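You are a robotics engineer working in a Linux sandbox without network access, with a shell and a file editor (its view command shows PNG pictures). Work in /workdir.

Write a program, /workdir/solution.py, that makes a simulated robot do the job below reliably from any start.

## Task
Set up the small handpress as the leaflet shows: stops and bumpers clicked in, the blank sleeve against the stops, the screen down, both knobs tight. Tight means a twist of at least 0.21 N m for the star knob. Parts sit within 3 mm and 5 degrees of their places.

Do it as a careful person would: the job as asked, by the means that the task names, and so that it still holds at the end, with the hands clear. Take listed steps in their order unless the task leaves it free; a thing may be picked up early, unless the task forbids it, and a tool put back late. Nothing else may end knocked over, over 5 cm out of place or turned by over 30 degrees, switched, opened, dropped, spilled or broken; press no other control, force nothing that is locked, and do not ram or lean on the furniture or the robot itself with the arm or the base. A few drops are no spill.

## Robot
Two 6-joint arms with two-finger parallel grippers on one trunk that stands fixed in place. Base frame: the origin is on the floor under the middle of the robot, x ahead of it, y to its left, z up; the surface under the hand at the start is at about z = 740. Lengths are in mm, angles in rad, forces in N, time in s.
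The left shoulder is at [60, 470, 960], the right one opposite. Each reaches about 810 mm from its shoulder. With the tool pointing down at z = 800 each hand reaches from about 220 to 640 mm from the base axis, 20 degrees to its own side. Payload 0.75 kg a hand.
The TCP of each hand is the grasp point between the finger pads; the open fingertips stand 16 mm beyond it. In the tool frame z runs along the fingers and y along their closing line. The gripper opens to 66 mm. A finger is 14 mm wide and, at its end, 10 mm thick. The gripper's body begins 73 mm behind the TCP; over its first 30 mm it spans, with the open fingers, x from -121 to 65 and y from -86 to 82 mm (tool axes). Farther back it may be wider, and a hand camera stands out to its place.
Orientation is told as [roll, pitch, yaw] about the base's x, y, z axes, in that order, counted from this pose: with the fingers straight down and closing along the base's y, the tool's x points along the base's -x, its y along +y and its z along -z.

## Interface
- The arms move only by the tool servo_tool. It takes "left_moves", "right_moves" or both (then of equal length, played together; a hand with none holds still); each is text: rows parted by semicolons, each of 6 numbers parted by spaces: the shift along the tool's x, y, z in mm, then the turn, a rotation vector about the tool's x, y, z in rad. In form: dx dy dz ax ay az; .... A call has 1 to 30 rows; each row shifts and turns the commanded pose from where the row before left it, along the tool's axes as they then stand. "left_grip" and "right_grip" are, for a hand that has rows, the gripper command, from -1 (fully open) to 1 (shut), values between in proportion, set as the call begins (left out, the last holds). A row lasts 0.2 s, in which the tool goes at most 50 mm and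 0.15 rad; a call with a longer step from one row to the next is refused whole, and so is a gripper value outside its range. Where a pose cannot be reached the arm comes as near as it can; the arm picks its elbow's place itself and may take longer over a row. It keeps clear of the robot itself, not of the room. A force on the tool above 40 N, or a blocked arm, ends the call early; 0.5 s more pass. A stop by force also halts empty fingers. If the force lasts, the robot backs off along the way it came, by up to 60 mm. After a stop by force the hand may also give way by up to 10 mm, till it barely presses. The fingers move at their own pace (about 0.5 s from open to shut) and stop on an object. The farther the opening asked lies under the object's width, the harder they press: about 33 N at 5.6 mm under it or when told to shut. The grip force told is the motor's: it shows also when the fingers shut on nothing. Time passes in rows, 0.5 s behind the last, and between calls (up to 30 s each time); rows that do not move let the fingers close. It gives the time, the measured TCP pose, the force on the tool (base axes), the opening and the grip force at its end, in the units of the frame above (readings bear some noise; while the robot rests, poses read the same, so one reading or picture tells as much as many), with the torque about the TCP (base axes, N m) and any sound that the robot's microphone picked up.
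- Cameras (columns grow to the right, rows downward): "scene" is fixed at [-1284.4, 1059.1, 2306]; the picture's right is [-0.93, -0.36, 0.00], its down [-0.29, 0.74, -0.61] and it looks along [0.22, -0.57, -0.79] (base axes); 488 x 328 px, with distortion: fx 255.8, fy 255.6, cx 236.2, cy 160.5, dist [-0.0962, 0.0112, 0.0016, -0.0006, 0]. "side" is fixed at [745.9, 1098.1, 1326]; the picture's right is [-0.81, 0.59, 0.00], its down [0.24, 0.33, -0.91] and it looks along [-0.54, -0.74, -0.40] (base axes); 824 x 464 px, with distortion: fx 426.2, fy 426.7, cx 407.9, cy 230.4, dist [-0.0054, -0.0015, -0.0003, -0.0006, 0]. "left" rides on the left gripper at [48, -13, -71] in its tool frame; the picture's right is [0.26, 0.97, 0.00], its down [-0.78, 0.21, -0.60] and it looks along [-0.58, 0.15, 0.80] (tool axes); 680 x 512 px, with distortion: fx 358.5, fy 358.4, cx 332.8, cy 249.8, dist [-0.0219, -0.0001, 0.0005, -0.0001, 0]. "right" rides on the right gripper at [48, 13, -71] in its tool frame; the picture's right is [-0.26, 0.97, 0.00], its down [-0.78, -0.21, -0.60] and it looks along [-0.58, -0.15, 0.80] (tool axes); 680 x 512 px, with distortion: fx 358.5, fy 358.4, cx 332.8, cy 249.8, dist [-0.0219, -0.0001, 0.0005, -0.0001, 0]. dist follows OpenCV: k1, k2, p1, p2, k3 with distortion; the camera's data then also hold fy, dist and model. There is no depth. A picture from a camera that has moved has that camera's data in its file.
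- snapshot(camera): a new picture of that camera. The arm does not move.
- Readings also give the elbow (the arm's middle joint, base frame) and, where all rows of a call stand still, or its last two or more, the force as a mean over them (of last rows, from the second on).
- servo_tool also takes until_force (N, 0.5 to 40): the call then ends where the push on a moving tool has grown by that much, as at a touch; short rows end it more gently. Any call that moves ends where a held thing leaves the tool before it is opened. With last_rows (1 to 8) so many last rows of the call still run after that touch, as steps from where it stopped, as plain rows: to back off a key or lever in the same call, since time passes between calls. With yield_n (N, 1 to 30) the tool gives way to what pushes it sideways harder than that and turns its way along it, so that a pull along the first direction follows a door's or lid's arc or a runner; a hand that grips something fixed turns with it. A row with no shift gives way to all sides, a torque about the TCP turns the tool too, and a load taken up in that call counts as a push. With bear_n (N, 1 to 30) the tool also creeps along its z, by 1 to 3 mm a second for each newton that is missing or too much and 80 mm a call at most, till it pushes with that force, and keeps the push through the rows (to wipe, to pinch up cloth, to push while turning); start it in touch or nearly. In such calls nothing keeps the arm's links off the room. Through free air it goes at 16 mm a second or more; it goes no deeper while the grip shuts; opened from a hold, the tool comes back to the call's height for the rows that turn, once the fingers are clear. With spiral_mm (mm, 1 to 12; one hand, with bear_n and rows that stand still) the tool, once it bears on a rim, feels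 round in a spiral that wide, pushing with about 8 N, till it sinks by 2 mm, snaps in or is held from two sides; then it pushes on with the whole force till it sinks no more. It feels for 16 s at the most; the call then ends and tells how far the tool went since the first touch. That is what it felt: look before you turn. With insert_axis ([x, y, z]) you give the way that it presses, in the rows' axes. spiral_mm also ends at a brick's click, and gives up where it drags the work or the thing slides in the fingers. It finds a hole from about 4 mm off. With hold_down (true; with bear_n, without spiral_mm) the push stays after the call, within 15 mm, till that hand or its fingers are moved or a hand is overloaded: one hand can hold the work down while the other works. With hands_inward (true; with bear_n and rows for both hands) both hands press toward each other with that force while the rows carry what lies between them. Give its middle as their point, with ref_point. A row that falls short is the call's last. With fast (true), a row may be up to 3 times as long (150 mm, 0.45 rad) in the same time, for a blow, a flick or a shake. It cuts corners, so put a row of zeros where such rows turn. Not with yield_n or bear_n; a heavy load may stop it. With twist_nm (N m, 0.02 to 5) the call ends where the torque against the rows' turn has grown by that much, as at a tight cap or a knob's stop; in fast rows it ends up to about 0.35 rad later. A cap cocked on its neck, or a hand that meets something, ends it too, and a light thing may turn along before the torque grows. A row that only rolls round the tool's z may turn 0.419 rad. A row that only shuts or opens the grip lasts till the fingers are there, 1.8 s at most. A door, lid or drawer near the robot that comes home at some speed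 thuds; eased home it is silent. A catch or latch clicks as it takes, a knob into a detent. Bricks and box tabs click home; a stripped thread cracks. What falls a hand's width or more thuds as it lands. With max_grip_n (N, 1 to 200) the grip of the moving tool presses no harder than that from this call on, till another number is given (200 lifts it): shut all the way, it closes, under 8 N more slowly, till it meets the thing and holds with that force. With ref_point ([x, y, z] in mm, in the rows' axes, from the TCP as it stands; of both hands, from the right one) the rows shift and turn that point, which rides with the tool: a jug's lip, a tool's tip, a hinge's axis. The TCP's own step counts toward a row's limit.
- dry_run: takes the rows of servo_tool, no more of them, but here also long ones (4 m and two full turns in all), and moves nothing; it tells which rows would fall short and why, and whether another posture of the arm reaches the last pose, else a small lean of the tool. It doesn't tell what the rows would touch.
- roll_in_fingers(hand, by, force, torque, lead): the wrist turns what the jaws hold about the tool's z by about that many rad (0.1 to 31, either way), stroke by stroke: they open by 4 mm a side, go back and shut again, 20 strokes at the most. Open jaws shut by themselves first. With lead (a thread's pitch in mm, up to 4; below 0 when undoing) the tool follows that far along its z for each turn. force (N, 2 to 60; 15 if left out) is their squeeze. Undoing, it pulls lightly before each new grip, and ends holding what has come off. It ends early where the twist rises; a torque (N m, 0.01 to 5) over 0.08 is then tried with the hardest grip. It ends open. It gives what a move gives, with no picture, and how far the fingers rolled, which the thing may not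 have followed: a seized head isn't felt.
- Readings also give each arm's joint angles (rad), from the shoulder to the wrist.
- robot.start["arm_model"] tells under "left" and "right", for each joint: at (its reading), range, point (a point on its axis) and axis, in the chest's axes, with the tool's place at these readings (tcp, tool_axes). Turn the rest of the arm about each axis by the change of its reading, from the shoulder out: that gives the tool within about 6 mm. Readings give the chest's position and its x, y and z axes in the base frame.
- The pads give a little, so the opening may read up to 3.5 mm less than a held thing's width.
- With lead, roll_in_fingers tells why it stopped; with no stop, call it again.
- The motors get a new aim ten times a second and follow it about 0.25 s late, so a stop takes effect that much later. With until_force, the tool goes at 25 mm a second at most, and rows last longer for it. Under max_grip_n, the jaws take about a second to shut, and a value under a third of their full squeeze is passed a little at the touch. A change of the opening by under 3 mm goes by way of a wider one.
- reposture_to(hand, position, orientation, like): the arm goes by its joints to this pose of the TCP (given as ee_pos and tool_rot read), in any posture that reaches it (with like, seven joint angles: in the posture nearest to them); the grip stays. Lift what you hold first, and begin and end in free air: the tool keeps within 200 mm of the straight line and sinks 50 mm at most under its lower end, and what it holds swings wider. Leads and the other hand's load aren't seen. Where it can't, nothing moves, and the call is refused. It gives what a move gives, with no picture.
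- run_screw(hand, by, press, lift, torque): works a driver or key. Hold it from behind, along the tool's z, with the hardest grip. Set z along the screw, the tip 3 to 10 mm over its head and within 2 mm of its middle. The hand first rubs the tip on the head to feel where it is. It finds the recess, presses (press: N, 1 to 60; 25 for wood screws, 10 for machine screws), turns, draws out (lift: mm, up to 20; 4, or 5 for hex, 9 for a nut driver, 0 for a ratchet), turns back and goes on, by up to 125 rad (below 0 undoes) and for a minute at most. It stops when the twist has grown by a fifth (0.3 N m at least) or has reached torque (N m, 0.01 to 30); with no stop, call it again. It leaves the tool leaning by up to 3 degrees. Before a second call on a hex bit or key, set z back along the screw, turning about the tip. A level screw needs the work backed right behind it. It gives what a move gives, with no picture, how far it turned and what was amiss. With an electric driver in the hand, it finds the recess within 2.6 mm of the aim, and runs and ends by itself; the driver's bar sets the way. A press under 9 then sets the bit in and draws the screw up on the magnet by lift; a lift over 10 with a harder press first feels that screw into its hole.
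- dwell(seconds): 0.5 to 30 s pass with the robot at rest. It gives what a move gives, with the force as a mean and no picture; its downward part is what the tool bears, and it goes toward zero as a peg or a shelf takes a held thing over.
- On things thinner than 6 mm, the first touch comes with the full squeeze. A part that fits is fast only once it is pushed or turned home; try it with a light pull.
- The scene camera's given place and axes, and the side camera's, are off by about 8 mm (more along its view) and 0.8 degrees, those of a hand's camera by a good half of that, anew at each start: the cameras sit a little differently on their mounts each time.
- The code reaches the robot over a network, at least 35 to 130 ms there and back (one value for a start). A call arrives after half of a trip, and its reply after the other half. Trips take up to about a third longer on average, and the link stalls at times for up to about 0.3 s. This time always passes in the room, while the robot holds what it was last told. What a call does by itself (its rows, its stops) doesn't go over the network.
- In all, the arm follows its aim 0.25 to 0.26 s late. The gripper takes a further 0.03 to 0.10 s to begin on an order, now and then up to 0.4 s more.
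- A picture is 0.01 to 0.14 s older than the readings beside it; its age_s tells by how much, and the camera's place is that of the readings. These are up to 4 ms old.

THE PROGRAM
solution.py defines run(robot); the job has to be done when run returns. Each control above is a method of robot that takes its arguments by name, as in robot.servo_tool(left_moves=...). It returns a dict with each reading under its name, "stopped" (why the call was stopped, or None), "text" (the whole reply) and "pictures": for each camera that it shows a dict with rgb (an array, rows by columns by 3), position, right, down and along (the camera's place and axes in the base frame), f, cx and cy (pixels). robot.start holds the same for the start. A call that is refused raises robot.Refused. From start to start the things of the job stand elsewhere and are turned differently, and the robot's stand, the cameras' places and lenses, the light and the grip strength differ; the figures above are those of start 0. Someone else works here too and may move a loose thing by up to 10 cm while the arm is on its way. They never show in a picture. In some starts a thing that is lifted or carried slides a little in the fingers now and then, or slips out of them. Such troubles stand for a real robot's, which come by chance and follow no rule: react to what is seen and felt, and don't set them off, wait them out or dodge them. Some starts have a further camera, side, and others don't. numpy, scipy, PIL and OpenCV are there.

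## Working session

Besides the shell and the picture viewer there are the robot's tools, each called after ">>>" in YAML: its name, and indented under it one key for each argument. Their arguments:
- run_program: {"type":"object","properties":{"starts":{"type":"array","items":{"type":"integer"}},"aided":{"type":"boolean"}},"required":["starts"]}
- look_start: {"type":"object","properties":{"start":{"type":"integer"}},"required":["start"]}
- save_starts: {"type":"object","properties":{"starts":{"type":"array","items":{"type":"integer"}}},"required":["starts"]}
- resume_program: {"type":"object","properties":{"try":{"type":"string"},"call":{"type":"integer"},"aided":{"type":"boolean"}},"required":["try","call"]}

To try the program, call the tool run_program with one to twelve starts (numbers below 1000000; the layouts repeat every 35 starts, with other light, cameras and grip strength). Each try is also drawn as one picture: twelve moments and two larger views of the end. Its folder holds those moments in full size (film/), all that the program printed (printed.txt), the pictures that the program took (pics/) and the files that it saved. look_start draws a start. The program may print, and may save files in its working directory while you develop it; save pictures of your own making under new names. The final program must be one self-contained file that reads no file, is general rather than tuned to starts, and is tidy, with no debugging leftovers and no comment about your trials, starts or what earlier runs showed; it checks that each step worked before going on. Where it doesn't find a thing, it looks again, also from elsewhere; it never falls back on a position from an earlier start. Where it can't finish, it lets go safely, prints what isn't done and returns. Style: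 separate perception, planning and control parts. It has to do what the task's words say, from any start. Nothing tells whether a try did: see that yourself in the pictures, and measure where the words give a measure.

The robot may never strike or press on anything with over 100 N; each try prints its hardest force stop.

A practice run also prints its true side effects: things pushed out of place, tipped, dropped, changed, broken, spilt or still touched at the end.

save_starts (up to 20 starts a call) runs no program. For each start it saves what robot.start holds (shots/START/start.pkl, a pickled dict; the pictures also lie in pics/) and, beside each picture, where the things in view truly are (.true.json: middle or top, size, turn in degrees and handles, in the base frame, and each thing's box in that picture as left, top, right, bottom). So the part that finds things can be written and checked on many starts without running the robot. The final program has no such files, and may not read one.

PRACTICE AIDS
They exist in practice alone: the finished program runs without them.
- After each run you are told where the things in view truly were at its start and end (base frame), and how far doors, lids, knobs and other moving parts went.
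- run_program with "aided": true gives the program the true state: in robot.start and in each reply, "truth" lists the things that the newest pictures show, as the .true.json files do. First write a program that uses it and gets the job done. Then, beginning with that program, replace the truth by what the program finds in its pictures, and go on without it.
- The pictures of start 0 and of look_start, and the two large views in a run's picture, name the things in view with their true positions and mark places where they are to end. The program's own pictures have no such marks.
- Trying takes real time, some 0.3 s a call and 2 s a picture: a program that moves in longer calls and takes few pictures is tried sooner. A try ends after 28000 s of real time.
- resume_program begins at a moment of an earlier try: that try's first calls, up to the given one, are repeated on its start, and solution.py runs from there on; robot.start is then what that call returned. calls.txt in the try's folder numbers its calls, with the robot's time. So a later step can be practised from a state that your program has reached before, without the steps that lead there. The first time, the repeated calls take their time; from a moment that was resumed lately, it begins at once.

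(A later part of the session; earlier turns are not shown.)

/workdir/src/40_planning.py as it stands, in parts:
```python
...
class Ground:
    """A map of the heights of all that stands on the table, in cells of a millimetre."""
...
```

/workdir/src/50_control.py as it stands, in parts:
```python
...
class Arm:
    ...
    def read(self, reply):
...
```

```bash
cd /workdir; cat exp/harness.py; echo ------; cat exp/lab.py; echo -----; cat exp/a.py; echo -----; cat exp/dev.py; echo ----; cat lg.sh; echo ----; cat exp/pl2.py; cat exp/lay.py; cat pall.sh; ls runs | tail -12; ps aux | grep python | head; cat v/a.txt
```

```text
import pickle, sys, types, time, traceback
np.set_printoptions(precision=2,suppress=True,linewidth=200)
class _P(pickle.Pickler):
    def persistent_id(s,o):
        if isinstance(o,_Proxy): return 'robot'
        if isinstance(o,type) and globals().get(o.__name__) is o and o.__module__==Failure.__module__: return 'g:'+o.__name__
        if isinstance(o,Kind): return 'g:'+[k for k,v in globals().items() if v is o and k.isupper()][0]
    def reducer_override(s,o):
        if type(o).__module__==Failure.__module__ and not isinstance(o,(type,types.FunctionType,BaseException,tuple)):
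            return (object.__new__,(type(o),),o.__dict__)
        return NotImplemented
class _U(pickle.Unpickler):
    robot=None
    def persistent_load(s,k): return s.robot if k=='robot' else globals()[k[2:]]
def dump(o,f):
    with open(f,'wb') as h: _P(h).dump(o)
def undump(f,robot=None):
    with open(f,'rb') as h: u=_U(h); u.robot=robot; return u.load()
class _Proxy:
    def __init__(s,robot): s._r=robot; s.n=0; s.start=robot.start; s.Refused=robot.Refused; s.truth={}; s.t=0; s.note(robot.start)
    def note(s,r):
        s.t=r.get('t',s.t)
        if r.get('truth'):
            s.last=r['truth']
            for t in r['truth']: s.truth[(t['name'],tuple(t['centre']))]=t
    def __getattr__(s,k):
        def f(**a):
            s.n+=1; r=getattr(s._r,k)(**a); s.note(r); return r
        return f
_LOG=[None]
def log(*a):
    if _LOG[0] is None: _LOG[0]=open('log.txt','w')
    print(*a,file=_LOG[0],flush=True)
SURVEY = [(0.68, 0.3, 1.39, 0.41, 1.45, 0.61), (0.68, 0.35, 1.57, 0.39, 0.89, 1.43),
          (-0.05, 0.51, 1.22, 0.62, 1.43, 1.24), (-0.33, 0.66, 0.98, 0.58, 1.94, 0.81),
          (0.14, 0.52, 1.08, 0.33, 1.93, 0.36), (-0.38, 0.34, 1.42, 0.09, 1.87, -0.72),
          (0.22, 0.11, 1.76, -0.51, 1.48, -1.45), (0.8, 0.25, 1.65, -0.63, 0.85, -1.57),
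          (0.68, 0.6, 0.99, -0.58, 1.71, -0.51), (0.35, -0.1, 1.95, -0.3, 1.35, 0.2)]
def survey(rig):
    views=[]
    for q in np.array(SURVEY):
        rig.follow({arm: rig.sweep(arm, q) for arm in rig.arms}, rest=2)
        views += [rig.look(arm) for arm in rig.arms]
    return views
def truth_pose(t):
    c=np.array(t['centre']); R=rot(Z*t.get('yaw',0)*DEG); n=t['name']
    if n=='press bed': return BED,level(c[0],c[1],770,(t['yaw']+90)*DEG)
    if n=='glass platen': return PLATEN,level(c[0],c[1],c[2]-4.2,(t['yaw']+90)*DEG)
    if n=='sleeve screen': return SCREEN,level(c[0],c[1],c[2]-10,(t['yaw']+90)*DEG)
    if n=='screen board': return BOARD,level(c[0],c[1],748,(t['yaw']+90)*DEG)
    if n=='blank sleeve': return SLEEVE,level(c[0],c[1],c[2]-1.2,t['yaw']*DEG)
    if n=='small squeegee': return SQUEEGEE,level(c[0],c[1],c[2]-36.3,t['yaw']*DEG)
    if n=='star knob': return KNOB,level(c[0],c[1],c[2]-11.2,t['yaw']*DEG)
    if n=='clamp jaw': return JAW,pose(c,R@rot(Z*90*DEG)@rot(-Y*t['tilt']*DEG))@pose((-3.2,0,0))
    if n in('register stop','screen bumper'): return (STOP if n[0]=='r' else BUMPER),pose(c,R@rot(X*t['tilt']*DEG))@pose((0,0,1.9 if n[0]=='r' else 1))
    return None,None

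def truth_things(truth):
    out=[]
    for t in truth:
        k,T=truth_pose(t)
        if t['name']=='fittings board': k,T=TRAY,level(*t['centre'][:2],748,(t['yaw']+90)*DEG)
        if k is not None and not any(o.kind is k and gap(o.pose,T)<10 for o in out): out.append(Thing(k,T))
    return out
_TR=[None]
def _traced(send):
    def f(rig,aims,*a,**k):
        q0={arm:arm.q for arm in aims}; r=send(rig,aims,*a,**k)
        if _TR[0] is None: _TR[0]=open('trace.txt','w')
        for arm in aims:
            g=lambda v:' '.join('%6.1f'%x for x in v*1e3)
            print(getattr(rig.robot,'n',0),arm.name[0],'%2d'%len(aims[arm]),'q',' '.join('%5.2f'%x for x in arm.q),'| dq',g(arm.q-q0[arm]),'| lag',g(np.array(aims[arm][-1])-arm.q),'| sag',g(arm.sag),'| play',g(arm.play),'|',[l for l in rig.reply['text'].split('\n') if not l.startswith(('right_','chest','left_','t:','left joints','right joints'))],file=_TR[0],flush=True)
        return r
    return f
Rig.send=_traced(Rig.send)
------
def aided_job(robot):
    J=Job(robot); rig=J.rig; views=survey(rig); dump((views,list(robot.truth.values())),'survey.pkl'); s=J.scene
    for arm in rig.arms: arm.eye.seat([v for v in views if v.eye is arm.eye])
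    B=Bundle(views,755); B.adjust([20,12,8,5,3,2,1,.7,.5,.5]); log('cal',len(B.spots),B.error)
    s.things+=truth_things(robot.truth.values()); s.bed=s.all(BED)[0]; T0=s.bed.pose
    s.bed.pose=fit_shape(BED.shape,T0,views,[6,6,6,.02,.02,.03],reaches=(12,8,6,4,2,2)); W=s.bed.pose@inverse(T0); s.bed_height=s.bed.place[2]; log('W',twist_between(T0,s.bed.pose)*[1,1,1,57,57,57])
    if not s.all(TRAY): s.things.append(Thing(TRAY,s.all(SLEEVE)[0].pose@pose((0,98,-10))))
    for t in s.things:
        if t is not s.bed: t.pose=W@t.pose
    for t in s.things:
        if t is not s.bed: log(t.kind.name,t.place,'%.2f'%s.refit(t,views,[2,2,1,.01,.01,.02],(5,3,2)))
    J.done=0; _J[0]=J; return J
def ck(J,name): dump(J,name+'.pkl'); log('CHECKPOINT',name,J.rig.robot.n,J.rig.robot.t)
def resume(robot):
    robot=_Proxy(robot); J=undump(CK[0],robot); robot.n=int(CK[1]); _J[0]=J; return J
def true(J,name): return [(t['centre'],t.get('yaw'),t.get('tilt')) for t in J.rig.robot.__dict__.get('last',[]) if name in t['name']]
def steps(J,until=99):
    try:
        while J.done<min(until,len(LEAFLET)):
            ck(J,'s%d'%J.done); J.step(*LEAFLET[J.done]); J.done+=1
        ck(J,'s%d'%J.done)
    except Exception:
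        log(traceback.format_exc()[-900:]); print('FAILED at',J.done)
def overlay(scene,v,name):
    im=cv2.resize(v.rgb[:,:,::-1],None,fx=1.5,fy=1.5,interpolation=cv2.INTER_CUBIC)
    for t in scene.things:
        if np.linalg.norm(t.place-v.origin)<450:
            e=Edges(v,t.shape,t.pose,scene.others(t))
            if len(e.index):
                for p,w in zip(e.pixels*1.5+.25,e.support()): cv2.circle(im,(int(round(p[0]*16)),int(round(p[1]*16))),14,(0,255,0) if w>.4 else (255,0,255),-1,cv2.LINE_AA,4)
    cv2.imwrite(name,im[::-1,::-1])
_N=[0]
def _drawn(refit):
    def f(s,thing,views,*a,**k):
        r=refit(s,thing,views,*a,**k)
        if len(views)<3: _N[0]+=1; overlay(s,views[-1],'o%03d_%s.jpg'%(_N[0],thing.kind.name))
        return r
    return f
Scene.refit=_drawn(Scene.refit)

def _numbered(look):
    def f(rig,arm):
        v=look(rig,arm); v.name='%03d_%s'%(getattr(rig.robot,'n',0),arm.name)
        import os; os.makedirs('st',exist_ok=True); w=copy.copy(v); w.rgb=None
        if _J[0] is not None: dump((w,_J[0].scene,[(a.held,a.grasp,a.style) for a in rig.arms]),'st/%s.pkl'%v.name)
        return v
    return f
_J=[None]
Rig.look=_numbered(Rig.look)
def state(run,name):
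    v,scene,held=undump('/workdir/runs/%s/st/%s.pkl'%(run,name)); import glob,os
    key=lambda f:int(os.path.basename(f).split('_')[0])
    a=sorted(glob.glob('/workdir/runs/%s/st/*.pkl'%run),key=key); b=[f for f in sorted(glob.glob('/workdir/runs/%s/pics/*.png'%run),key=key) if key(f)>0 and f.endswith(('left.png','right.png'))]
    k=[os.path.basename(f)[:-4] for f in a].index(name)
    v.rgb=cv2.imread(b[k-len(a)])[:,:,::-1].copy()
    return v,scene,held
-----
def run(robot):
    J=resume(robot) if CK else aided_job(_Proxy(robot))
    steps(J)
    import resource; log('peak MB',resource.getrusage(resource.RUSAGE_SELF).ru_maxrss/1e3,'cpu',time.process_time())
-----
import sys,pickle,glob
import numpy as np
for _f in sorted(glob.glob('/workdir/src/*.py'))+['/workdir/exp/harness.py','/workdir/exp/lab.py']: exec(compile(open(_f).read(),_f,'exec'))
----
for d in "$@"; do echo == $d; grep -v "^[a-z]* \[.*\] 0\.[0-9]*$" runs/$d/log.txt | grep -v '^    [a-zA-Z^~ ]' | sed 's/  */ /g; s/\[ /[/g; s/ \]/]/g; s/File ".*", //' | cut -c1-${W:-170}; done
----
__name__='x'
exec(open('/workdir/exp/lay.py').read())
DROP={'stop':4,'bumper':4,'jaw':2,'knob':0,'platen':0,'sleeve':5,'screen':0,'squeegee':0}
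def setup(s):
    th=truth_things(things(s)); st=pickle.load(open(f'/workdir/shots/{s}/start.pkl','rb')); A=[Arm(h,st) for h in HANDS]
    bed=[t for t in th if t.kind is BED][0]
    if not [t for t in th if t.kind is TRAY]: th.append(Thing(TRAY,[t for t in th if t.kind is SLEEVE][0].pose@pose((0,98,-10))))
    return th,A,bed
for s in map(int,sys.argv[1:]):
    th,A,bed=setup(s); t0=time.time(); out='%d:'%s; pull=[-46 if bed.place[0]>450 else 0,0,0]
    if s!=21: bed.pose=shifted(bed.pose,pull)
    for kind,S in LEAFLET:
        if s==21 and kind is SLEEVE:
            for t in th:
                if t is bed or t.seat is not None: t.pose=shifted(t.pose,pull)
        C=[t for t in th if t.kind is kind and t.seat is None]; best=None
        if not C: out+=' ?'; continue
        for t in C:
            g=Ground([o for o in th if o is not t]); lv=None; leg=plan_leg(A,t,bed.pose,S,g,2)
            if best is None or leg.cost<best[0].cost: best=leg,t,lv,g
        leg,t,lv,g=best
        if np.isfinite(leg.cost): out+=' %s%.0f%s%s'%(kind.name[:2],leg.cost,'s'*leg.staged,'h'*(leg.take.arm is not leg.leave.arm)+('/%.0f'%(leg.leave.arc/DEG) if leg.leave.arc else ''))
        else: out+=' %s!(%s t%.0f y%.0f %.1f)'%(kind.name,t.place.round(),tilt_of(t.pose)/DEG,yaw_of(t.pose)/DEG,Access(A,grasps_for(kind),kind.twins(t.pose),g).costs.min())
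        t.pose=bed.pose@S; t.seat=S
    print(out,'%.0fs'%(time.time()-t0),flush=True)
exec(open('/workdir/exp/dev.py').read())
import json
def things(s):
    d={}
    for f in glob.glob(f'/workdir/shots/{s}/pics/*.true.json'):
        for t in json.load(open(f))['things']: d[(t['name'],tuple(t['centre']))]=t
    return list(d.values())
if __name__=='__main__':
  for s in range(35):
    th=things(s); g=lambda n:[t for t in th if t['name']==n]
    b=g('press bed')[0]; T=level(*b['centre'][:2],770,(b['yaw']+90)*DEG)
    r=lambda p:'%d/%d'%tuple(np.hypot(*(carry(T,p)[:2]-[60,k*470])) for k in (1,-1))
    sc=g('sleeve screen')[0]; bo=g('screen board')
    print(s,b['centre'][:2],int(b['yaw']+90),'studs',r([139,73,0]),r([139,-23,0]),'far',r([75,58,0]),'mid',r([-10,25,0]),'slot',r([-60,-90,0]),'scr',[int(x) for x in sc['centre'][:2]],int(sc['yaw']),'pl',[[int(x) for x in t['centre'][:2]] for t in g('glass platen')],'sl',[[int(x) for x in t['centre'][:2]]+[int(t['yaw'])] for t in g('blank sleeve')],'sq',[[int(x) for x in t['centre'][:2]]+[int(t['yaw'])] for t in g('small squeegee')])
export OMP_NUM_THREADS=1 OPENBLAS_NUM_THREADS=1; (python3 $1 $(seq 0 2 34) > v/p0.txt 2>&1 & python3 $1 $(seq 1 2 34) > v/p1.txt 2>&1; wait); sort -n v/p0.txt v/p1.txt
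043_start5
044_start5
045_start5
046_start0
046_start1
046_start12
046_start16
046_start17
046_start23
046_start29
046_start7
047_start7
agent     2225  0.0  0.0   4320  2656 ?        S    17:22   0:00 grep python
046_7 [] | bed 86 15 scr 89 pla 80 sle 81 43 squ 63 18 tra 70 44 boa 81 24 kno 82 79 25 jaw 70 64 41 sto 69 69 69 30 bum 84 81 29 75s
046_0 [] | bed 84 14 scr 83 pla 73 39 sle 82 27 squ 63 20 tra 69 42 boa 78 35 kno 82 79 26 jaw 82 69 45 sto 71 71 66 17 bum 86 73 23 74s
046_1 [] | bed 83 17 scr 90 pla 77 sle 85 35 squ 64 28 tra 71 boa 84 28 kno 83 81 29 jaw 72 64 48 sto 82 79 66 27 bum 78 78 30 72s
```

```bash
cd /workdir; ls v | head -80; ls runs/046_start17; W=150 bash lg.sh 046_start17 | head -230
```

```text
a.png
a.txt
b.png
b.txt
b0.jpg
b1.jpg
m.png
m0.png
m1.png
m2.png
m3.png
o.jpg
ortho_006_start1.png
ortho_006_start12.png
ortho_006_start21.png
ortho_006_start5.png
p0.txt
p1.txt
calls.txt
film.png
log.txt
o001_bed.jpg
o002_platen.jpg
o003_platen.jpg
o004_bed.jpg
o005_stop.jpg
o006_stop.jpg
o007_bed.jpg
o008_stop.jpg
o009_stop.jpg
o010_bed.jpg
o011_stop.jpg
o012_stop.jpg
o013_bed.jpg
o014_bumper.jpg
o015_bumper.jpg
o016_bed.jpg
o017_bumper.jpg
o018_bumper.jpg
o019_bed.jpg
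o020_sleeve.jpg
o021_sleeve.jpg
o022_bed.jpg
o023_bed.jpg
o024_sleeve.jpg
o025_bed.jpg
o026_sleeve.jpg
o027_screen.jpg
o028_screen.jpg
o029_bed.jpg
o030_screen.jpg
o031_bed.jpg
o032_jaw.jpg
o033_jaw.jpg
o034_bed.jpg
o035_jaw.jpg
o036_jaw.jpg
o037_bed.jpg
o038_jaw.jpg
o039_jaw.jpg
o040_bed.jpg
o041_knob.jpg
o042_knob.jpg
o043_bed.jpg
o044_knob.jpg
o045_knob.jpg
o046_knob.jpg
o047_knob.jpg
o048_bed.jpg
o049_knob.jpg
o050_knob.jpg
o051_squeegee.jpg
o052_squeegee.jpg
o053_bed.jpg
o054_squeegee.jpg
o055_bed.jpg
printed.txt
s0.pkl
s1.pkl
s10.pkl
s11.pkl
s12.pkl
s13.pkl
s2.pkl
s3.pkl
s4.pkl
s5.pkl
s6.pkl
s7.pkl
s8.pkl
s9.pkl
solution.py
st
survey.pkl
trace.txt
== 046_start17
cal 905 0.1894030441064093
W [-1.09 -5.87 -1.34 -0.01 0.07 -0.89]
CHECKPOINT s0 32 29.4
 drag [-3.51 -0.61 -2.56] [-5.79 0.18 0.77]
 drag [-5. -1.02 -2.51] [-7.79 0.49 1.52]
 drag [-7.42 -1.3 -2.22] [-9.79 0.88 2.19]
 drag [-10.88 -2.31 -2.03] [-11.61 1.57 2.8]
 drag [-17.11 -2.5 -2.01] [-12.32 2.32 3.4]
 drag [-24.44 -2.85 -1.84] [-12.58 3.18 3.95]
 drag [-33.36 -1.99 -1.73] [-12.22 3.77 4.47]
 drag [-41.56 -0.93 -1.61] [-11.97 4.05 4.95]
 drag [-45.48 -0.05 -1.55] [-11.47 4.07 5.42]
 bed [-1.1 0.39 -0.01 0.05 0.08 -0.3] 0.82
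pulled 43.0 [-45.53 -0.89 -1.55] [-1.1 0.39 -0.01 0.05 0.08 -0.3] 0.82 [-42.63 0.39 -0.01]
leg platen [483.12 129.62 755.94] 3.2 t 75
 reach platen left tilt 45 66.0 [1.19 0.46 -0.23 -0.08 -0.12 0.06] 0.67
 inhand [-0.27 0.29 -0.19 -0.02 -0.27 0.16] 0.80 open 49.3
leg platen [480.25 133.81 774.3] 2.1 held t 93
 inhand [0.06 0.12 0.02 0.19 -0.08 -0.13] 0.74 open 49.3
 bed [-0.49 0.5 -0.08 -0. -0.16 0.02] 0.75
 lead (2, 8, 6, 4, 4.5) [6.56 -6. 18.62 -8.85 -2.04 0.18] [0.8 -0.1 -2.]
 lead (2, 8, -2, 4, 4.5) [2.85 -2.58 11.03 -8.95 -1.74 0.81] [6.6 -9.7 -7.6]
 lead (0, 8, -2, 4, 4) [2.37 -3.8 10.21 -8.62 0.43 0.19] [-0.5 9.4 -1.7]
 lead (0, 8, -1, -2, 4) [2.37 0.28 9.19 -8.29 -0.04 0.1] [9.9 -16.8 -7.]
 lead (0, 0, -1, -1, 2) [2.78 1.23 8.45 -0.56 0.01 0.69] [-3.5 9.5 2.3]
 lead (0, 0, 0, 0, 0) [2.36 0.61 -0.69 -0.03 0.93 0.31] [-2.6 9.4 1.9]
 platen left -0.6675114240695166 [2.6 0.05 -0.67 -0.14 1.81 0.27]
CHECKPOINT s1 81 115.8
leg stop [313.58 -258.91 746.86] 1.4 t 116
 reach stop right tilt 15 52.0 [-0.49 0.2 -0.03 -0.02 -0. 0.] 0.67
 inhand [-2.48 -0.41 1.64 -0.17 -1.03 0.17] 0.60 open 20.2
leg stop [312.17 -255.96 776.32] 0.8 held t 134
 inhand [0.44 -0.01 0.22 0.05 -0.1 -0.05] 0.51 open 20.2
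 bed [0.65 0.06 0.06 -0.02 0.1 -0.04] 0.82
 tap 0 3 [0. 0.] [0.95 -0.3] [0.39 -0.9 -2.4] [0.67 -0.67 -2.39]
 tap 1 2 [1.25 1.25] [1.74 1.95] [1.05 0.76 -7.25]
 press 12 -2.416068289792406 ['heard: snap']
CHECKPOINT s2 116 167.5
leg stop [427.76 -310.12 760.45] 1.2 t 168
 reach stop right tilt -5 52.0 [-0.11 -0.19 0.01 -0. -0. -0.] 0.49
 inhand [-0.12 -0.03 -0.06 -0.02 0.01 -0.] 0.44 open 20.1
leg stop [428.78 -308.8 792.07] 0.3 held t 181
 inhand [-0.86 -0.07 0.65 0.05 7.98 -0.01] 0.50 open 20.1
 bed [-0.9 -0.43 -0.03 -0.01 -0.02 -0.01] 0.75
 tap 0 1 [0. 0.] [1.08 -0.06] [1.17 0.24 -1.06] [0.29 0.3 -4.42]
 press 12 -1.674500307977496 ['heard: snap']
CHECKPOINT s3 144 208.8
leg stop [377.79 -309.32 760.43] 1.2 t 209
 reach stop right tilt -10 52.0 [-0.24 -0.3 0.01 -0. -0. -0.] 0.51
 inhand [-0.8 -0.14 0.66 -0.01 4.15 0.02] 0.50 open 19.8
leg stop [379.51 -308.06 792.68] 0.3 held t 223
 inhand [-0.09 -0.04 -0.05 -0.03 -0.05 0.01] 0.56 open 19.8
 bed [0.12 0.44 0.2 0. -0.06 -0.08] 0.70
 tap 0 0 [0. 0.] [0.11 -0.08] [-0.43 -0.5 -3.06] [-0.4 -0.2 -5.89]
 press 12 -1.4771495266325019 ['heard: snap']
CHECKPOINT s4 171 246.0
leg bumper [503.49 -264.32 747.52] 0.8 t 246
 reach bumper right tilt 0 50.0 [-0.42 0.16 -0.05 -0. -0. 0.] 0.66
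 inhand [-0.39 -0.07 -0.21 -0.06 0.07 0.] 0.55 open 18.3
leg bumper [502.73 -264.79 778.48] 0.6 held t 256
 inhand [-0.15 -0.15 0.76 -0.08 1.64 0.01] 0.62 open 18.3
 bed [-0.05 -0.01 0.16 -0. -0. 0.11] 0.71
 tap 0 1 [0. 0.] [-0.9 0.13] [-0.04 -0.11 -2.02] [0.1 -0.04 -5.68]
 press 12 -1.1015306020178741 ['heard: snap']
CHECKPOINT s5 197 281.1
leg bumper [477.67 -310.74 761.44] 1.2 t 281
 reach bumper right tilt -10 50.0 [0.13 0.28 0. -0. 0. -0.] 0.58
 inhand [0.51 -0.18 0.23 -0.06 0.15 -0.04] 0.50 open 17.8
leg bumper [478.74 -309.85 793.22] 0.3 held t 296
 inhand [-0.04 -0.13 -0.04 -0.03 0.13 -0.02] 0.57 open 17.8
 bed [0.1 0.51 -0.15 -0.03 0.03 0.15] 0.79
 tap 0 2 [0. 0.] [0.26 0.4] [0.27 0.47 -2.17] [-0.07 0.39 -4.68]
 press 12 -1.035668610910875 ['heard: snap']
CHECKPOINT s6 227 320.9
leg sleeve [454.45 -512.52 758.06] 0.9 t 321
 reach sleeve right tilt 0 66.0 [-0.05 -0.77 0.04 -0. -0.03 0.06] 0.81
 inhand [0.8 -0.13 0.44 -0.4 -0.11 -0.21] 0.81 open 43.2
leg sleeve [453.29 -512.92 788.87] 0.7 held t 334
 inhand [0.25 -0.15 0.13 -0.15 -0.16 -0.02] 0.79 open 43.2
 bed [0.57 -0.51 -0.32 0.06 0.03 -0.13] 0.73
 bed [-0.38 -0.02 0.08 -0. 0.03 0.03] 0.84
 sleeve [-3.42 3.63 -0.42 -0.03 0.07 0.31] 0.85
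 slid [-4.36 4.59 -0.66]
 bed [-0.09 -0.24 0.11 -0.03 0.01 -0.01] 0.78
 sleeve [0.01 -0.36 -0.43 -0.07 0.06 0.] 0.84
CHECKPOINT s7 257 361.6
leg screen [459.38 266.77 756.54] 0.9 t 362
 reach screen left tilt 15 52.0 [0.21 0.14 0.2 0.03 -0.19 -0.03] 0.83
 inhand [-1.31 -0.35 -0.63 -0.72 0.92 0.03] 0.73 open 21.4
leg screen [460.81 268.05 786.71] 0.6 held t 379
 inhand [-0.07 -0.03 -0.03 -0.06 0.1 0.01] 0.77 open 21.4
 bed [0. 0. -0.01 -0. -0.1 0.] 0.00
 watched 2 [-1.77 0.44 -0.38 -0.93 -0.66 -0.28] 0.80
 bed [0.29 -0.45 -0.14 0.01 -0.08 0.14] 0.76
 tap 0 0 [0. 0.] [0.35 -0.18] [-0.13 0.89 -5.52]
 screen left 0.17234803070118687 [0.58 2.86 0.17 0.24 0.18 -0.49]
CHECKPOINT s8 284 397.9
leg jaw [471.69 -586.38 742.89] 3.5 t 398
 reach jaw right tilt 35 66.0 [1.54 -1.86 0.25 -0.21 -0.1 0.04] 0.66
 inhand [-1.48 -0.26 -0.84 -0.21 -0.33 0.23] 0.68 open 40.5
leg jaw [475.42 -586.36 774.25] 1.4 held t 419
 inhand [0.15 -0. 0.07 0.1 -0.25 -0.38] 0.73 open 40.5
 bed [1.03 0.36 0.19 -0.03 -0.01 -0.09] 0.48
 tap 0 0 [0. 0.] [-0.6 0.51] [-0.29 -0.73 -11.54]
 jaw left -0.14297202953525812 [0.04 -0.51 -0.14 0.35 -0.37 0.6]
CHECKPOINT s9 308 436.8
leg jaw [679.33 -373.37 741.84] 4.1 staged t 437
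 reach jaw right tilt 30 66.0 [0.23 -0.03 0.18 -0.07 0.05 -0.17] 0.72
 inhand [0.12 -0.23 0. 0.15 0.25 0.09] 0.65 open 40.9
leg jaw [679.56 -376.17 768.23] 3.4 held staged t 453
 inhand [-0.14 -0.14 -0.15 0.25 0.29 -0.4] 0.65 open 40.9
 bed [-1.62 0.04 0.08 0.01 0.01 -0.34] 0.27
 set [2.39 1.67 0.96 0.1 0.15 0.25]
leg jaw [275.72 -76.2 794.71] 0.7 t 470
 reach jaw right tilt 20 66.0 [2.08 1.92 0.04 0.02 -0.27 -0.76] 0.85
 inhand [-0.17 -0.31 -0.14 -0.02 -0.45 -0.07] 0.75 open 40.9
leg jaw [277.21 -73.66 824.16] 0.4 held t 484
 inhand [0.07 0.06 0.03 0.17 0.14 0.19] 0.75 open 40.9
 bed [-0.35 0.28 0.05 0. -0.01 -0.15] 0.57
 tap 0 0 [0. 0.] [-0.14 -0.82] [0.1 -0.73 -4.21] [0.17 -0.67 -7.36]
 jaw left 0.5424072743142005 [0.09 -1.03 0.54 0.79 0.8 -0.28]
CHECKPOINT s10 350 498.9
leg knob [409.39 -381.55 746.73] 1.9 t 499
 reach knob right tilt 35 61.5 [0.37 -1.04 0.01 -0. 0.01 0.47] 0.66
 inhand [-0.82 -0.11 -0.44 -0.25 -0.07 0.45] 0.63 open 30.6
leg knob [413.13 -383.13 779.85] 0.9 held t 516
 inhand [0.28 -0.06 0.15 -0.12 0.4 0.18] 0.56 open 30.6
 bed [0.86 1.02 0.03 0.02 -0. 0.21] 0.16
 stud [-0.45 0.16 -0.01 -0.04 0.06 -1.86] 0.62
 tap 0 1 [0. 0.] [0.28 -0.02] [0.18 -0.14 -2.36] [0.25 -0.04 -2.35]
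 tied? [-0.17 0.04 0.48]
 reach knob right tilt 45 61.5 [0.08 0.07 -0.18 -0.08 0. -0.68] 0.62
 strokes 45.0 94.99999999999999
 stroke 95 [568.3 -35.56 808.71] 
 stroke 96 [568.18 -35.34 808.45] 
 stroke 96 [568.15 -35.26 808.18] 
 stroke 95 [568.43 -35.2 807.92] 
 stroke 95 [568.44 -35.26 807.65] 
 stroke 96 [568.62 -35.15 807.39] 
 stroke 95 [568.71 -35.14 807.12] 
 stroke 95 [568.74 -35.19 806.86] 
 stroke 95 [568.84 -35.16 806.59] 
 stroke 95 [569.03 -35.23 806.33] 
 stroke 95 [569.06 -35.14 806.07] 
 stroke 96 [568.7 -35.16 805.8] 
 stroke 95 [568.41 -35.09 805.54] 
 stroke 95 [568.31 -35.19 805.27] 
 stroke 96 [568.15 -35.05 805.01] 
 stroke 96 [568.22 -35.12 804.74] 
 stroke 95 [568.06 -35.12 804.48] 
 stroke 95 [567.76 -35.22 804.21] 
 stroke 95 [567.68 -35.11 803.95] 
 stroke 96 [567.56 -34.96 803.68] 
 stroke 96 [567.44 -34.9 803.41] 
 stroke 95 [567.05 -35.02 803.15] 
 stroke 19 [566.16 -34.79 803.1] stopped in row 4 (right hand): the torque grew by the amount asked; the commanded pose is now the measured one
 stroke 19 [566.31 -34.95 803.05] stopped in row 18 (right hand): the torque grew by the amount asked; the commanded pose is now the measured one
CHECKPOINT s11 485 783.6
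leg knob [370.78 -437.08 747.48] 1.3 t 784
 reach knob right tilt 20 61.5 [0.14 -0.98 -0.08 -0.1 0.04 0.63] 0.68
 inhand [-0.53 -0.17 -0.28 -0.34 0.55 0.78] 0.58 open 29.7
leg knob [371.83 -439.04 776.91] 0.6 held t 800
 inhand [0.2 -0. 0.11 0.19 0.09 0.01] 0.62 open 29.7
 bed [-1.79 -1.76 -0.27 0.02 0.01 -0.45] 0.36
 stud [-2.46 -0.08 -0.01 0.03 -0.04 -0.55] 0.69
 tap 0 1 [0. 0.] [0.95 0.04] [0.55 0.14 -2.63] [0.64 0.23 -2.73]
 tied? [-0.18 0.13 0.41]
 reach knob right tilt 30 61.5 [2.65 1.67 -0.05 -0.08 0.02 0.66] 0.58
 strokes 29.999999999999996 135.0
 stroke 135 [564.33 -132.4 808.73] 
 stroke 135 [563.91 -132.52 808.36] 
 stroke 135 [563.7 -132.58 807.98] 
 stroke 135 [563.56 -132.64 807.61] 
 stroke 135 [563.24 -132.78 807.23] 
 stroke 135 [563.13 -132.86 806.86] 
 stroke 135 [562.97 -132.99 806.48] 
 stroke 136 [562.74 -133.12 806.1] 
 stroke 136 [562.63 -133.22 805.73] 
 stroke 135 [562.55 -133.21 805.35] 
 stroke 135 [562.53 -133.3 804.98] 
 stroke 136 [562.51 -133.35 804.6] 
 stroke 136 [562.58 -133.26 804.22] 
 stroke 136 [562.56 -133.31 803.84] 
 stroke 136 [562.71 -133.32 803.47] 
 stroke 108 [562.97 -133.24 803.17] stopped in row 15 (right hand): the torque grew by the amount asked; the commanded pose is now the measured one
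 stroke 21 [563.05 -133.34 803.11] stopped in row 22 (right hand): the torque grew by the amount asked; the commanded pose is now the measured one
CHECKPOINT s12 592 1043.7
leg squeegee [583.12 -402.54 749.84] 0.4 t 1044
 reach squeegee right tilt -10 48.0 [-0.15 0.33 -0.03 -0. 0.04 0.82] 0.51
 inhand [0.21 0.06 0.1 0. -1.15 0.06] 0.63 open 17.2
leg squeegee [579.67 -404.61 775.9] 0.2 held t 1058
 inhand [-0.42 0.07 -0.23 -0.05 -0.36 -0.06] 0.68 open 17.2
 bed [-0.04 -1.76 -0.04 0.01 0. -0.15] 0.66
 watched 2 [0.04 0.31 -0.66 0.39 0.07 0.03] 0.65
 bed [-3.72 0.69 -0.52 0.03 -0. -0.18] 0.74
 tap 0 2 [0. 0.] [-0.2 -0.73] [-0.86 0.05 -1.73] [-0.45 -0.11 -8.38]
 squeegee left 1.1255128513071213
CHECKPOINT s13 624 1088.4
peak MB 352.784 cpu 82.532013695
```

View /workdir/start0/pics/000_side.png

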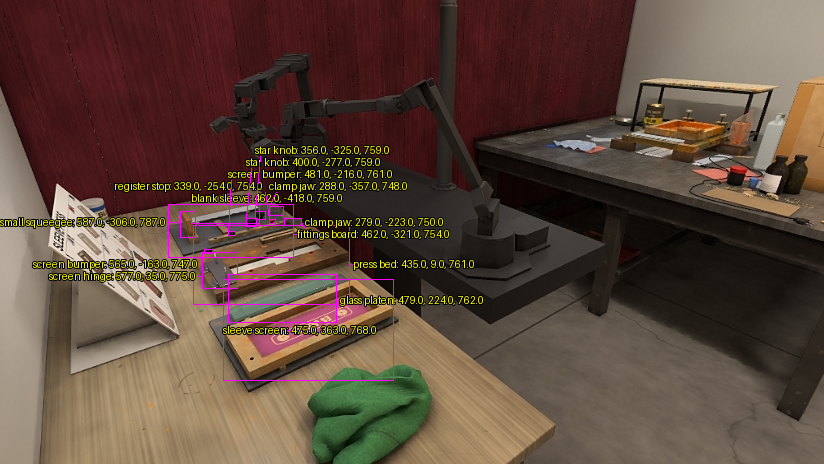

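```bash
cd /workdir; for s in 0 1 12 16 23 29 7; do W=150 bash lg.sh 046_start$s | grep -v "^ stroke\|^ drag" | tail -n 17 | head -n 16| sed "1i == $s"; done
```

```text
== 0
 inhand [-0.03 -0.08 0.01 0.09 0.01 -0.03] 0.69 open 49.4
 bed [0.55 -0.19 -1.13 -0.04 -0.18 -0.04] 0.67
 lead (2, 8, 6, 4, 4.5) [6.68 -2.43 14.65 -8.15 -2.16 0.18] [-2.9 5.1 -1.6]
 lead (2, 8, -2, 4, 4.5) [1.17 -0.94 11.25 -8.19 -1.92 0.77] [9.8 -7.1 -5.6]
 lead (0, 8, -2, 4, 4) [-6.24 -6.5 11.87 -8.19 0.27 -0.25] [-4.6 5.8 -1.7]
 lead (0, 8, -1, -2, 4) [-4.15 0.12 9.79 -7.93 0.28 -0.1] [5. -9.9 -4.1]
 lead (0, 0, -1, -1, 2) [-0.74 0.45 7.64 -0.27 -0.3 -0.08] [-3.7 3.5 0.2]
 lead (0, 0, 0, 0, 0) [-0.24 -0.21 4.06 -0.14 0.13 0.07] [-5.4 6.8 2.9]
 platen left 4.056843082708724 [-0.17 -0.39 4.06 -0.14 0.18 0.13]
Traceback (most recent call last):
<run_path>.Failure: the platen does not go into the recess

== 1
 set [3.51 4.11 8.76 0.39 -0.53 -0.]
leg jaw [324.38 -76.67 795.62] 1.6 t 551
 reach jaw left tilt 40 66.0 [4.43 2.69 -0. 0. -0. -2.81] 0.13
 inhand [-1.92 0.01 -0.92 0.01 -2.58 0.27] 0.08 open 41.1
leg jaw [331.1 -66.66 813.64] 0.9 held t 569
 inhand [-2.92 0.18 -3.9 -0.3 20.65 1.86] 0.52 open 40.8
 bed [-0.02 0.23 -0.7 0.02 -0.03 0.11] 0.01
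 tap 0 7 [0. 0.] [3.96 2.2] [6.17 -0.73 16.64]
Traceback (most recent call last):
<run_path>.Failure: the jaw does not go in

== 12
 reach platen left tilt 40 66.0 [4.45 -0.52 -0.03 -0.03 -0.19 0.17] 0.73
 inhand [-1.03 0.27 -0.59 -0.06 -0.33 0.23] 0.83 open 49.7
leg platen [523.04 175.84 779.81] 12.8 held staged t 67
 inhand [-0.03 0.03 -0.01 0.08 0.03 -0.09] 0.81 open 49.7
 bed [0.46 -1.38 1.06 -0.01 0.22 0.56] 0.61
 set [-0.01 -0.59 0.21 -0.03 0.91 -0.54]
leg platen [537.85 4.28 773.09] 4.7 t 79
 reach platen right tilt 40 58.0 [-1.81 2.06 -0.21 -0.01 0.29 -0.38] 0.66
hold = self.fetch(kind, seat)
 line 2122, in fetch
 line 1721, in pick
 line 1556, in rise
 line 1532, in line
 line 1528, in run
<run_path>.Failure: the right arm was stopped in row 5 (right hand): the held thing left the tool; the commanded pose is now the measured one

== 16
 inhand [-0.22 -0.05 -0.08 -0.01 0.04 -0.03] 0.77 open 49.7
 bed [-0.86 -1.56 -0.07 0.29 0.03 -0.02] 0.26
 lead (2, 8, 6, 4, 4.5) [8.42 -3.15 17.41 -8.56 -2.41 0.28] [1.4 -0.6 0.6]
 lead (2, 8, -2, 4, 4.5) [-2.81 -3.83 13.41 -8.05 -1.61 -0.18] [7.3 -6.4 -3.4]
 lead (0, 8, -2, 4, 4) [-5.3 -4.87 13.35 -8.22 0.32 0.14] [-5.9 8. 3.7]
 lead (0, 8, -1, -2, 4) [-6.15 -2.85 13.1 -8.22 0.1 -0.77] [4.7 -9.8 -1.2]
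 lead (0, 0, -1, -1, 2) [-1.29 2.4 9. -0.12 -0.16 -0.2] [-6.6 6.5 5.1]
 lead (0, 0, 0, 0, 0) [0.58 -0.32 9.14 -0.3 -0.33 0.05] [-7.7 8.4 10.2]
 platen left 9.16069428885362 [0.47 -0.05 9.16 -0.42 -0.23 0.03]
Traceback (most recent call last):
<run_path>.Failure: the platen does not go into the recess

== 23
leg stop [354.68 -47.58 748.72] 1.0 t 114
 reach stop left tilt 10 52.0 [-0.05 -1.56 0. -0. 0.01 -0.] 0.49
 inhand [-2.26 -0.01 1.68 0.1 -0.77 -0.06] 0.62 open 20.1
leg stop [354.06 -50.3 775.87] 0.9 held t 127
 inhand [0.01 0.01 0.01 0.11 0.02 -0.07] 0.61 open 20.1
 bed [-0.31 0.08 0.3 0.09 0.09 -0.12] 0.80
 tap 0 1 [0. 0.] [-0.96 -0.19] [-3.07 1.57 -3.07] [-3.24 1.68 -3.56]
 press 12 4.568340951362529 []
 press 18 -6.2334833514420325 []
Traceback (most recent call last):
<run_path>.Failure: the stop does not click in

== 29
 bed [0.49 -0.41 -0.89 -0.03 0.04 0.01] 0.75
 tap 0 7 [0. 0.] [2.18 -2.11] [3.89 -4.34 -3.38] [3.84 -4.65 -3.27]
 tap 1 2 [1.25 1.75] [1.34 1.76] [1.25 2.2 -4.58] [0.99 2.31 -5.48]
 tap 2 1 [2.5 2.5] [2.53 1.65] [3.11 0.94 -3.34] [2.93 0.6 -3.53]
 tap 3 2 [0.5 1.] [0.15 0.67] [0.21 -0.66 -3.06] [0.44 -1.13 -3.05]
 tap 4 1 [0.5 2.5] [1.57 2.65] [0.75 1.2 -3.58] [0.53 0.54 -3.4]
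 tap 5 2 [-0.25 2.5] [0.59 2.45] [0.57 1.74 -4.01] [0.61 1.36 -3.81]
 tap 6 2 [2.75 3.25] [2.09 2.85] [1.65 3.26 -3.4] [0.62 1.67 -6.14]
Traceback (most recent call last):
<run_path>.Failure: the stop does not go in

== 7
 lead (0, 8, -1, -2, 4) [2.23 0.67 9.78 -8.25 -0.33 -0.21] [10.2 -15.8 -6.6]
 lead (0, 0, -1, -1, 2) [2.63 1.2 8.03 -0.74 -0.2 0.34] [-0.5 3.2 1.]
 lead (0, 0, 0, 0, 0) [2.34 1. 0.69 -0.06 0.1 -0.09] [-3.2 5.2 1.5]
 platen left -0.5222464357555054 [2.39 0.8 -0.52 -0.38 0.63 -0.11]
CHECKPOINT s1 84 122.5
leg stop [265.62 -220.41 750.48] 1.7 t 122
 reach stop right tilt 25 52.0 [0.57 -1.02 -0.03 0.01 0.01 0.] 0.54
 2233, in steps
 line 2135, in step
 line 2122, in fetch
 line 1720, in pick
 line 1703, in reach_for
 line 1532, in line
 line 1528, in run
<run_path>.Failure: the right arm was held back
```

```bash
cd /workdir; python3 - <<'E'
import re
s=open('exp/pl2.py').read()
s=s.replace("Ground([o for o in th if o is not t])","Ground([o for o in th if o is not t],740.)").replace("-46 if","-41 if")
open('exp/pl2.py','w').write(s)
E
time bash pall.sh exp/pl2.py; cat v/a.txt
```

```text
0: pl1 st2 st1 stop!([ 390. -233.  755.] t48 y74 inf) bu1 bu1 sl2 sc0 ja4s ja7s kn4s kn2/60 sq0 5s
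1: pl1 st2 st4h st4h bu1 bu1 sl1 sc1 ja4s ja4 kn3/60 kn2/60 sq0 8s
2: pl0 st1 st2 st2 bu2 bu3 sl4s sc0 ja5s jaw!([ 699. -183.  746.] t28 y133 inf) kn4s kn4/60 sq1 5s
3: pl1 st3 st4h ? bu1 bu2 sl1 sc1 ja5s jaw!([ 653. -381.  748.] t0 y-47 inf) kn3/60 kn2/60 sq0 5s
4: pl3 st1 st1 ? bu1 bu1 sl1 sc1 ja3 ja6s kn2/60 kn1/60 sq0 4s
5: pl1 st2 st1 st1 bu1 bu1 sl2 sc0 ja3s ja5s kn4s kn2/60 sq0 6s
6: pl1 st2 st1 ? bu1 bu1 sl2 sc0 ja3s ja4 kn4s kn2/60 sq0 6s
7: pl1 st2 st2 ? bu1 bu1 sl1 sc1 ja5s jaw!([ 673. -344.  743.] t14 y111 inf) kn3/60 kn2/60 sq0 4s
8: pl2 st2 st1 ? bu2 bu3 sl1 sc1 ja7s ja4s kn5s kn2/60 sq1 5s
9: pl1 st3 st1 st1 bu1 bu1 sl2 sc1 ja4s ja14s kn4s kn3/60 sq1 6s
10: pl0 st2 st2 st4h bu2 bu1 sl4s sc1 ja3s ja5s kn3s kn3/60 sq1 6s
11: pl1 st2 st1 st1 bu1 ? sl2 sc0 ja4s ja8s kn4s kn2/60 sq0 5s
12: pl10s st1 st1 st3 bu2 bu6s sl1 sc2 ja2 ja9s kn1/60 kn1/60 sq5 6s
13: pl1 st2 st1 st4h bu1 bu1 sl2 sc0 ja4s ja7s kn4s kn2/60 sq0 8s
14: pl1 st2 st1 st1 bu1 bu1 sl2 sc0 ja3s ja5s kn4s kn2/60 sq0 7s
15: pl1 st2 st1 st1 bu6 bumper!([ 568. -274.  756.] t56 y-156 inf) sl1 sc1 ja8s jaw!([ 702. -390.  748.] t0 y22 inf) kn5s kn2/60 sq1 5s
16: pl1 st2 st2 st4 bu1 bu1 sl2 sc1 ja4s jaw!([ 666. -313.  743.] t14 y22 inf) kn4s kn2/60 sq0 5s
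17: pl3 st1 st1 st1 bu1 bu1 sl1 sc1 ja4 ja4s kn2/60 kn1/60 sq0 5s
18: pl3 st1 st2 st9sh bu2 bu8s sl2 sc3 ja1 ja1 kn1/60 kn1/60 squeegee!([ 687. -295.  751.] t0 y-90 inf) 6s
19: pl0 st1 st1 ? bu1 bu1 sl4s sc0 ja4s ja7s kn3s kn3/60 sq1 6s
20: pl1 st2 st1 st1 bu2 bu2 sl2 sc1 ja4s ja10s kn4s kn2/60 sq0 6s
21: pl1 st2 st1 st4h bu1 bu1 sl2 sc1 ja4s ja9s kn4s kn3/60 sq1 8s
22: pl1 st1 st1 st1 bu1 bumper!([ 566. -285.  758.] t90 y-152 inf) sl1 sc1 ja4s ja8s kn3/60 kn2/60 sq0 5s
23: pl0 st1 stop!([ 320. -111.  755.] t48 y-170 inf) stop!([ 442. -123.  755.] t48 y-139 inf) bu2 bu1 sl3s sc0 ja3s jaw!([ 682. -205.  743.] t14 y-146 inf) kn3/60 kn4s sq1 5s
24: pl2 st2 st1 ? bu2 ? sl1 sc1 ja6s ja3 kn5s kn2/60 sq1 4s
25: pl1 st2 st1 st1 bu2 bu4h sl2 sc0 ja4s jaw!([ 664. -305.  743.] t14 y-16 inf) kn4s kn2/60 sq0 6s
26: pl1 st2 st1 st1 bu1 bumper!([ 520. -255.  756.] t56 y-80 inf) sl2 sc0 ja3s ja7s kn4s kn2/60 sq0 6s
27: pl1 st2 st4h ? bu1 ? sl2 sc0 ja4s ja8s kn4s kn2/60 sq0 5s
28: pl1 st2 st1 st3 bu2 bu4h sl2 sc0 ja4s ja3 kn4s kn2/60 sq0 6s
29: pl0 st1 st1 st2 bu1 bu1 sl4s sc0 ja4s ja6s kn3s kn3/60 sq1 5s
30: pl0 st2 st2 st4h bu1 bu1 sl4s sc0 ja3s ja5s kn3s kn3/60 sq1 7s
31: pl0 st2 st1 st4h bu2 ? sl4s sc0 ja4s jaw!([ 657. -268.  748.] t0 y-44 inf) kn3s kn3/60 sq1 6s
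32: pl3 st1 st2 st2 bu1 bu1 sl1 sc1 ja4s ja12s kn2/60 kn1/60 sq0 5s
33: pl1 st1 st1 st1 bu3 bu6 sl1 sc1 ja5s ja5s kn3/60 kn2/60 sq0 6s
34: pl1 st2 st2 ? bu1 bu1 sl2 sc0 ja6s ja14s kn4s kn2/60 sq0 6s
046_7 [] | bed 86 15 scr 89 pla 80 sle 81 43 squ 63 18 tra 70 44 boa 81 24 kno 82 79 25 jaw 70 64 41 sto 69 69 69 30 bum 84 81 29 75s
046_0 [] | bed 84 14 scr 83 pla 73 39 sle 82 27 squ 63 20 tra 69 42 boa 78 35 kno 82 79 26 jaw 82 69 45 sto 71 71 66 17 bum 86 73 23 74s
046_1 [] | bed 83 17 scr 90 pla 77 sle 85 35 squ 64 28 tra 71 boa 84 28 kno 83 81 29 jaw 72 64 48 sto 82 79 66 27 bum 78 78 30 72s
046_12 [] | bed 84 scr 95 pla 76 38 sle 80 46 squ 61 34 tra 71 boa 85 17 kno 80 77 24 jaw 71 71 48 sto 72 71 70 34 bum 85 74 27 76s
008_4 [] | bed 81 13 scr 87 pla 86 sle 85 28 squ 65 23 tra 74 27 boa 84 00 kno 85 80 30 jaw 85 82 45 sto 72 69 65 24 bum 84 73 27 83s
011_15 [] | bed 85 scr 87 pla 73 39 sle 84 23 squ 62 27 tra 72 boa 85 00 kno 81 81 21 jaw 76 74 37 sto 76 74 67 19 bum 77 66 28 75s
046_29 [] | bed 85 12 scr 91 pla 75 14 sle 74 26 squ 58 21 tra 67 boa 81 19 kno 83 78 26 jaw 74 68 39 sto 74 71 64 17 bum 85 75 35 64s
046_16 [] | bed 80 scr 88 pla 76 37 sle 78 29 squ 61 19 tra 72 boa 85 21 kno 81 78 29 jaw 70 68 54 sto 72 68 66 19 bum 82 82 30 71s
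046_17 [] | bed 86 14 scr 94 pla 79 13 sle 77 24 squ 62 25 tra 68 54 boa 86 00 kno 78 75 25 jaw 75 69 40 sto 72 70 68 26 bum 82 73 50 71s
real	1m40.827s
user	2m7.482s
sys	0m6.598s
```

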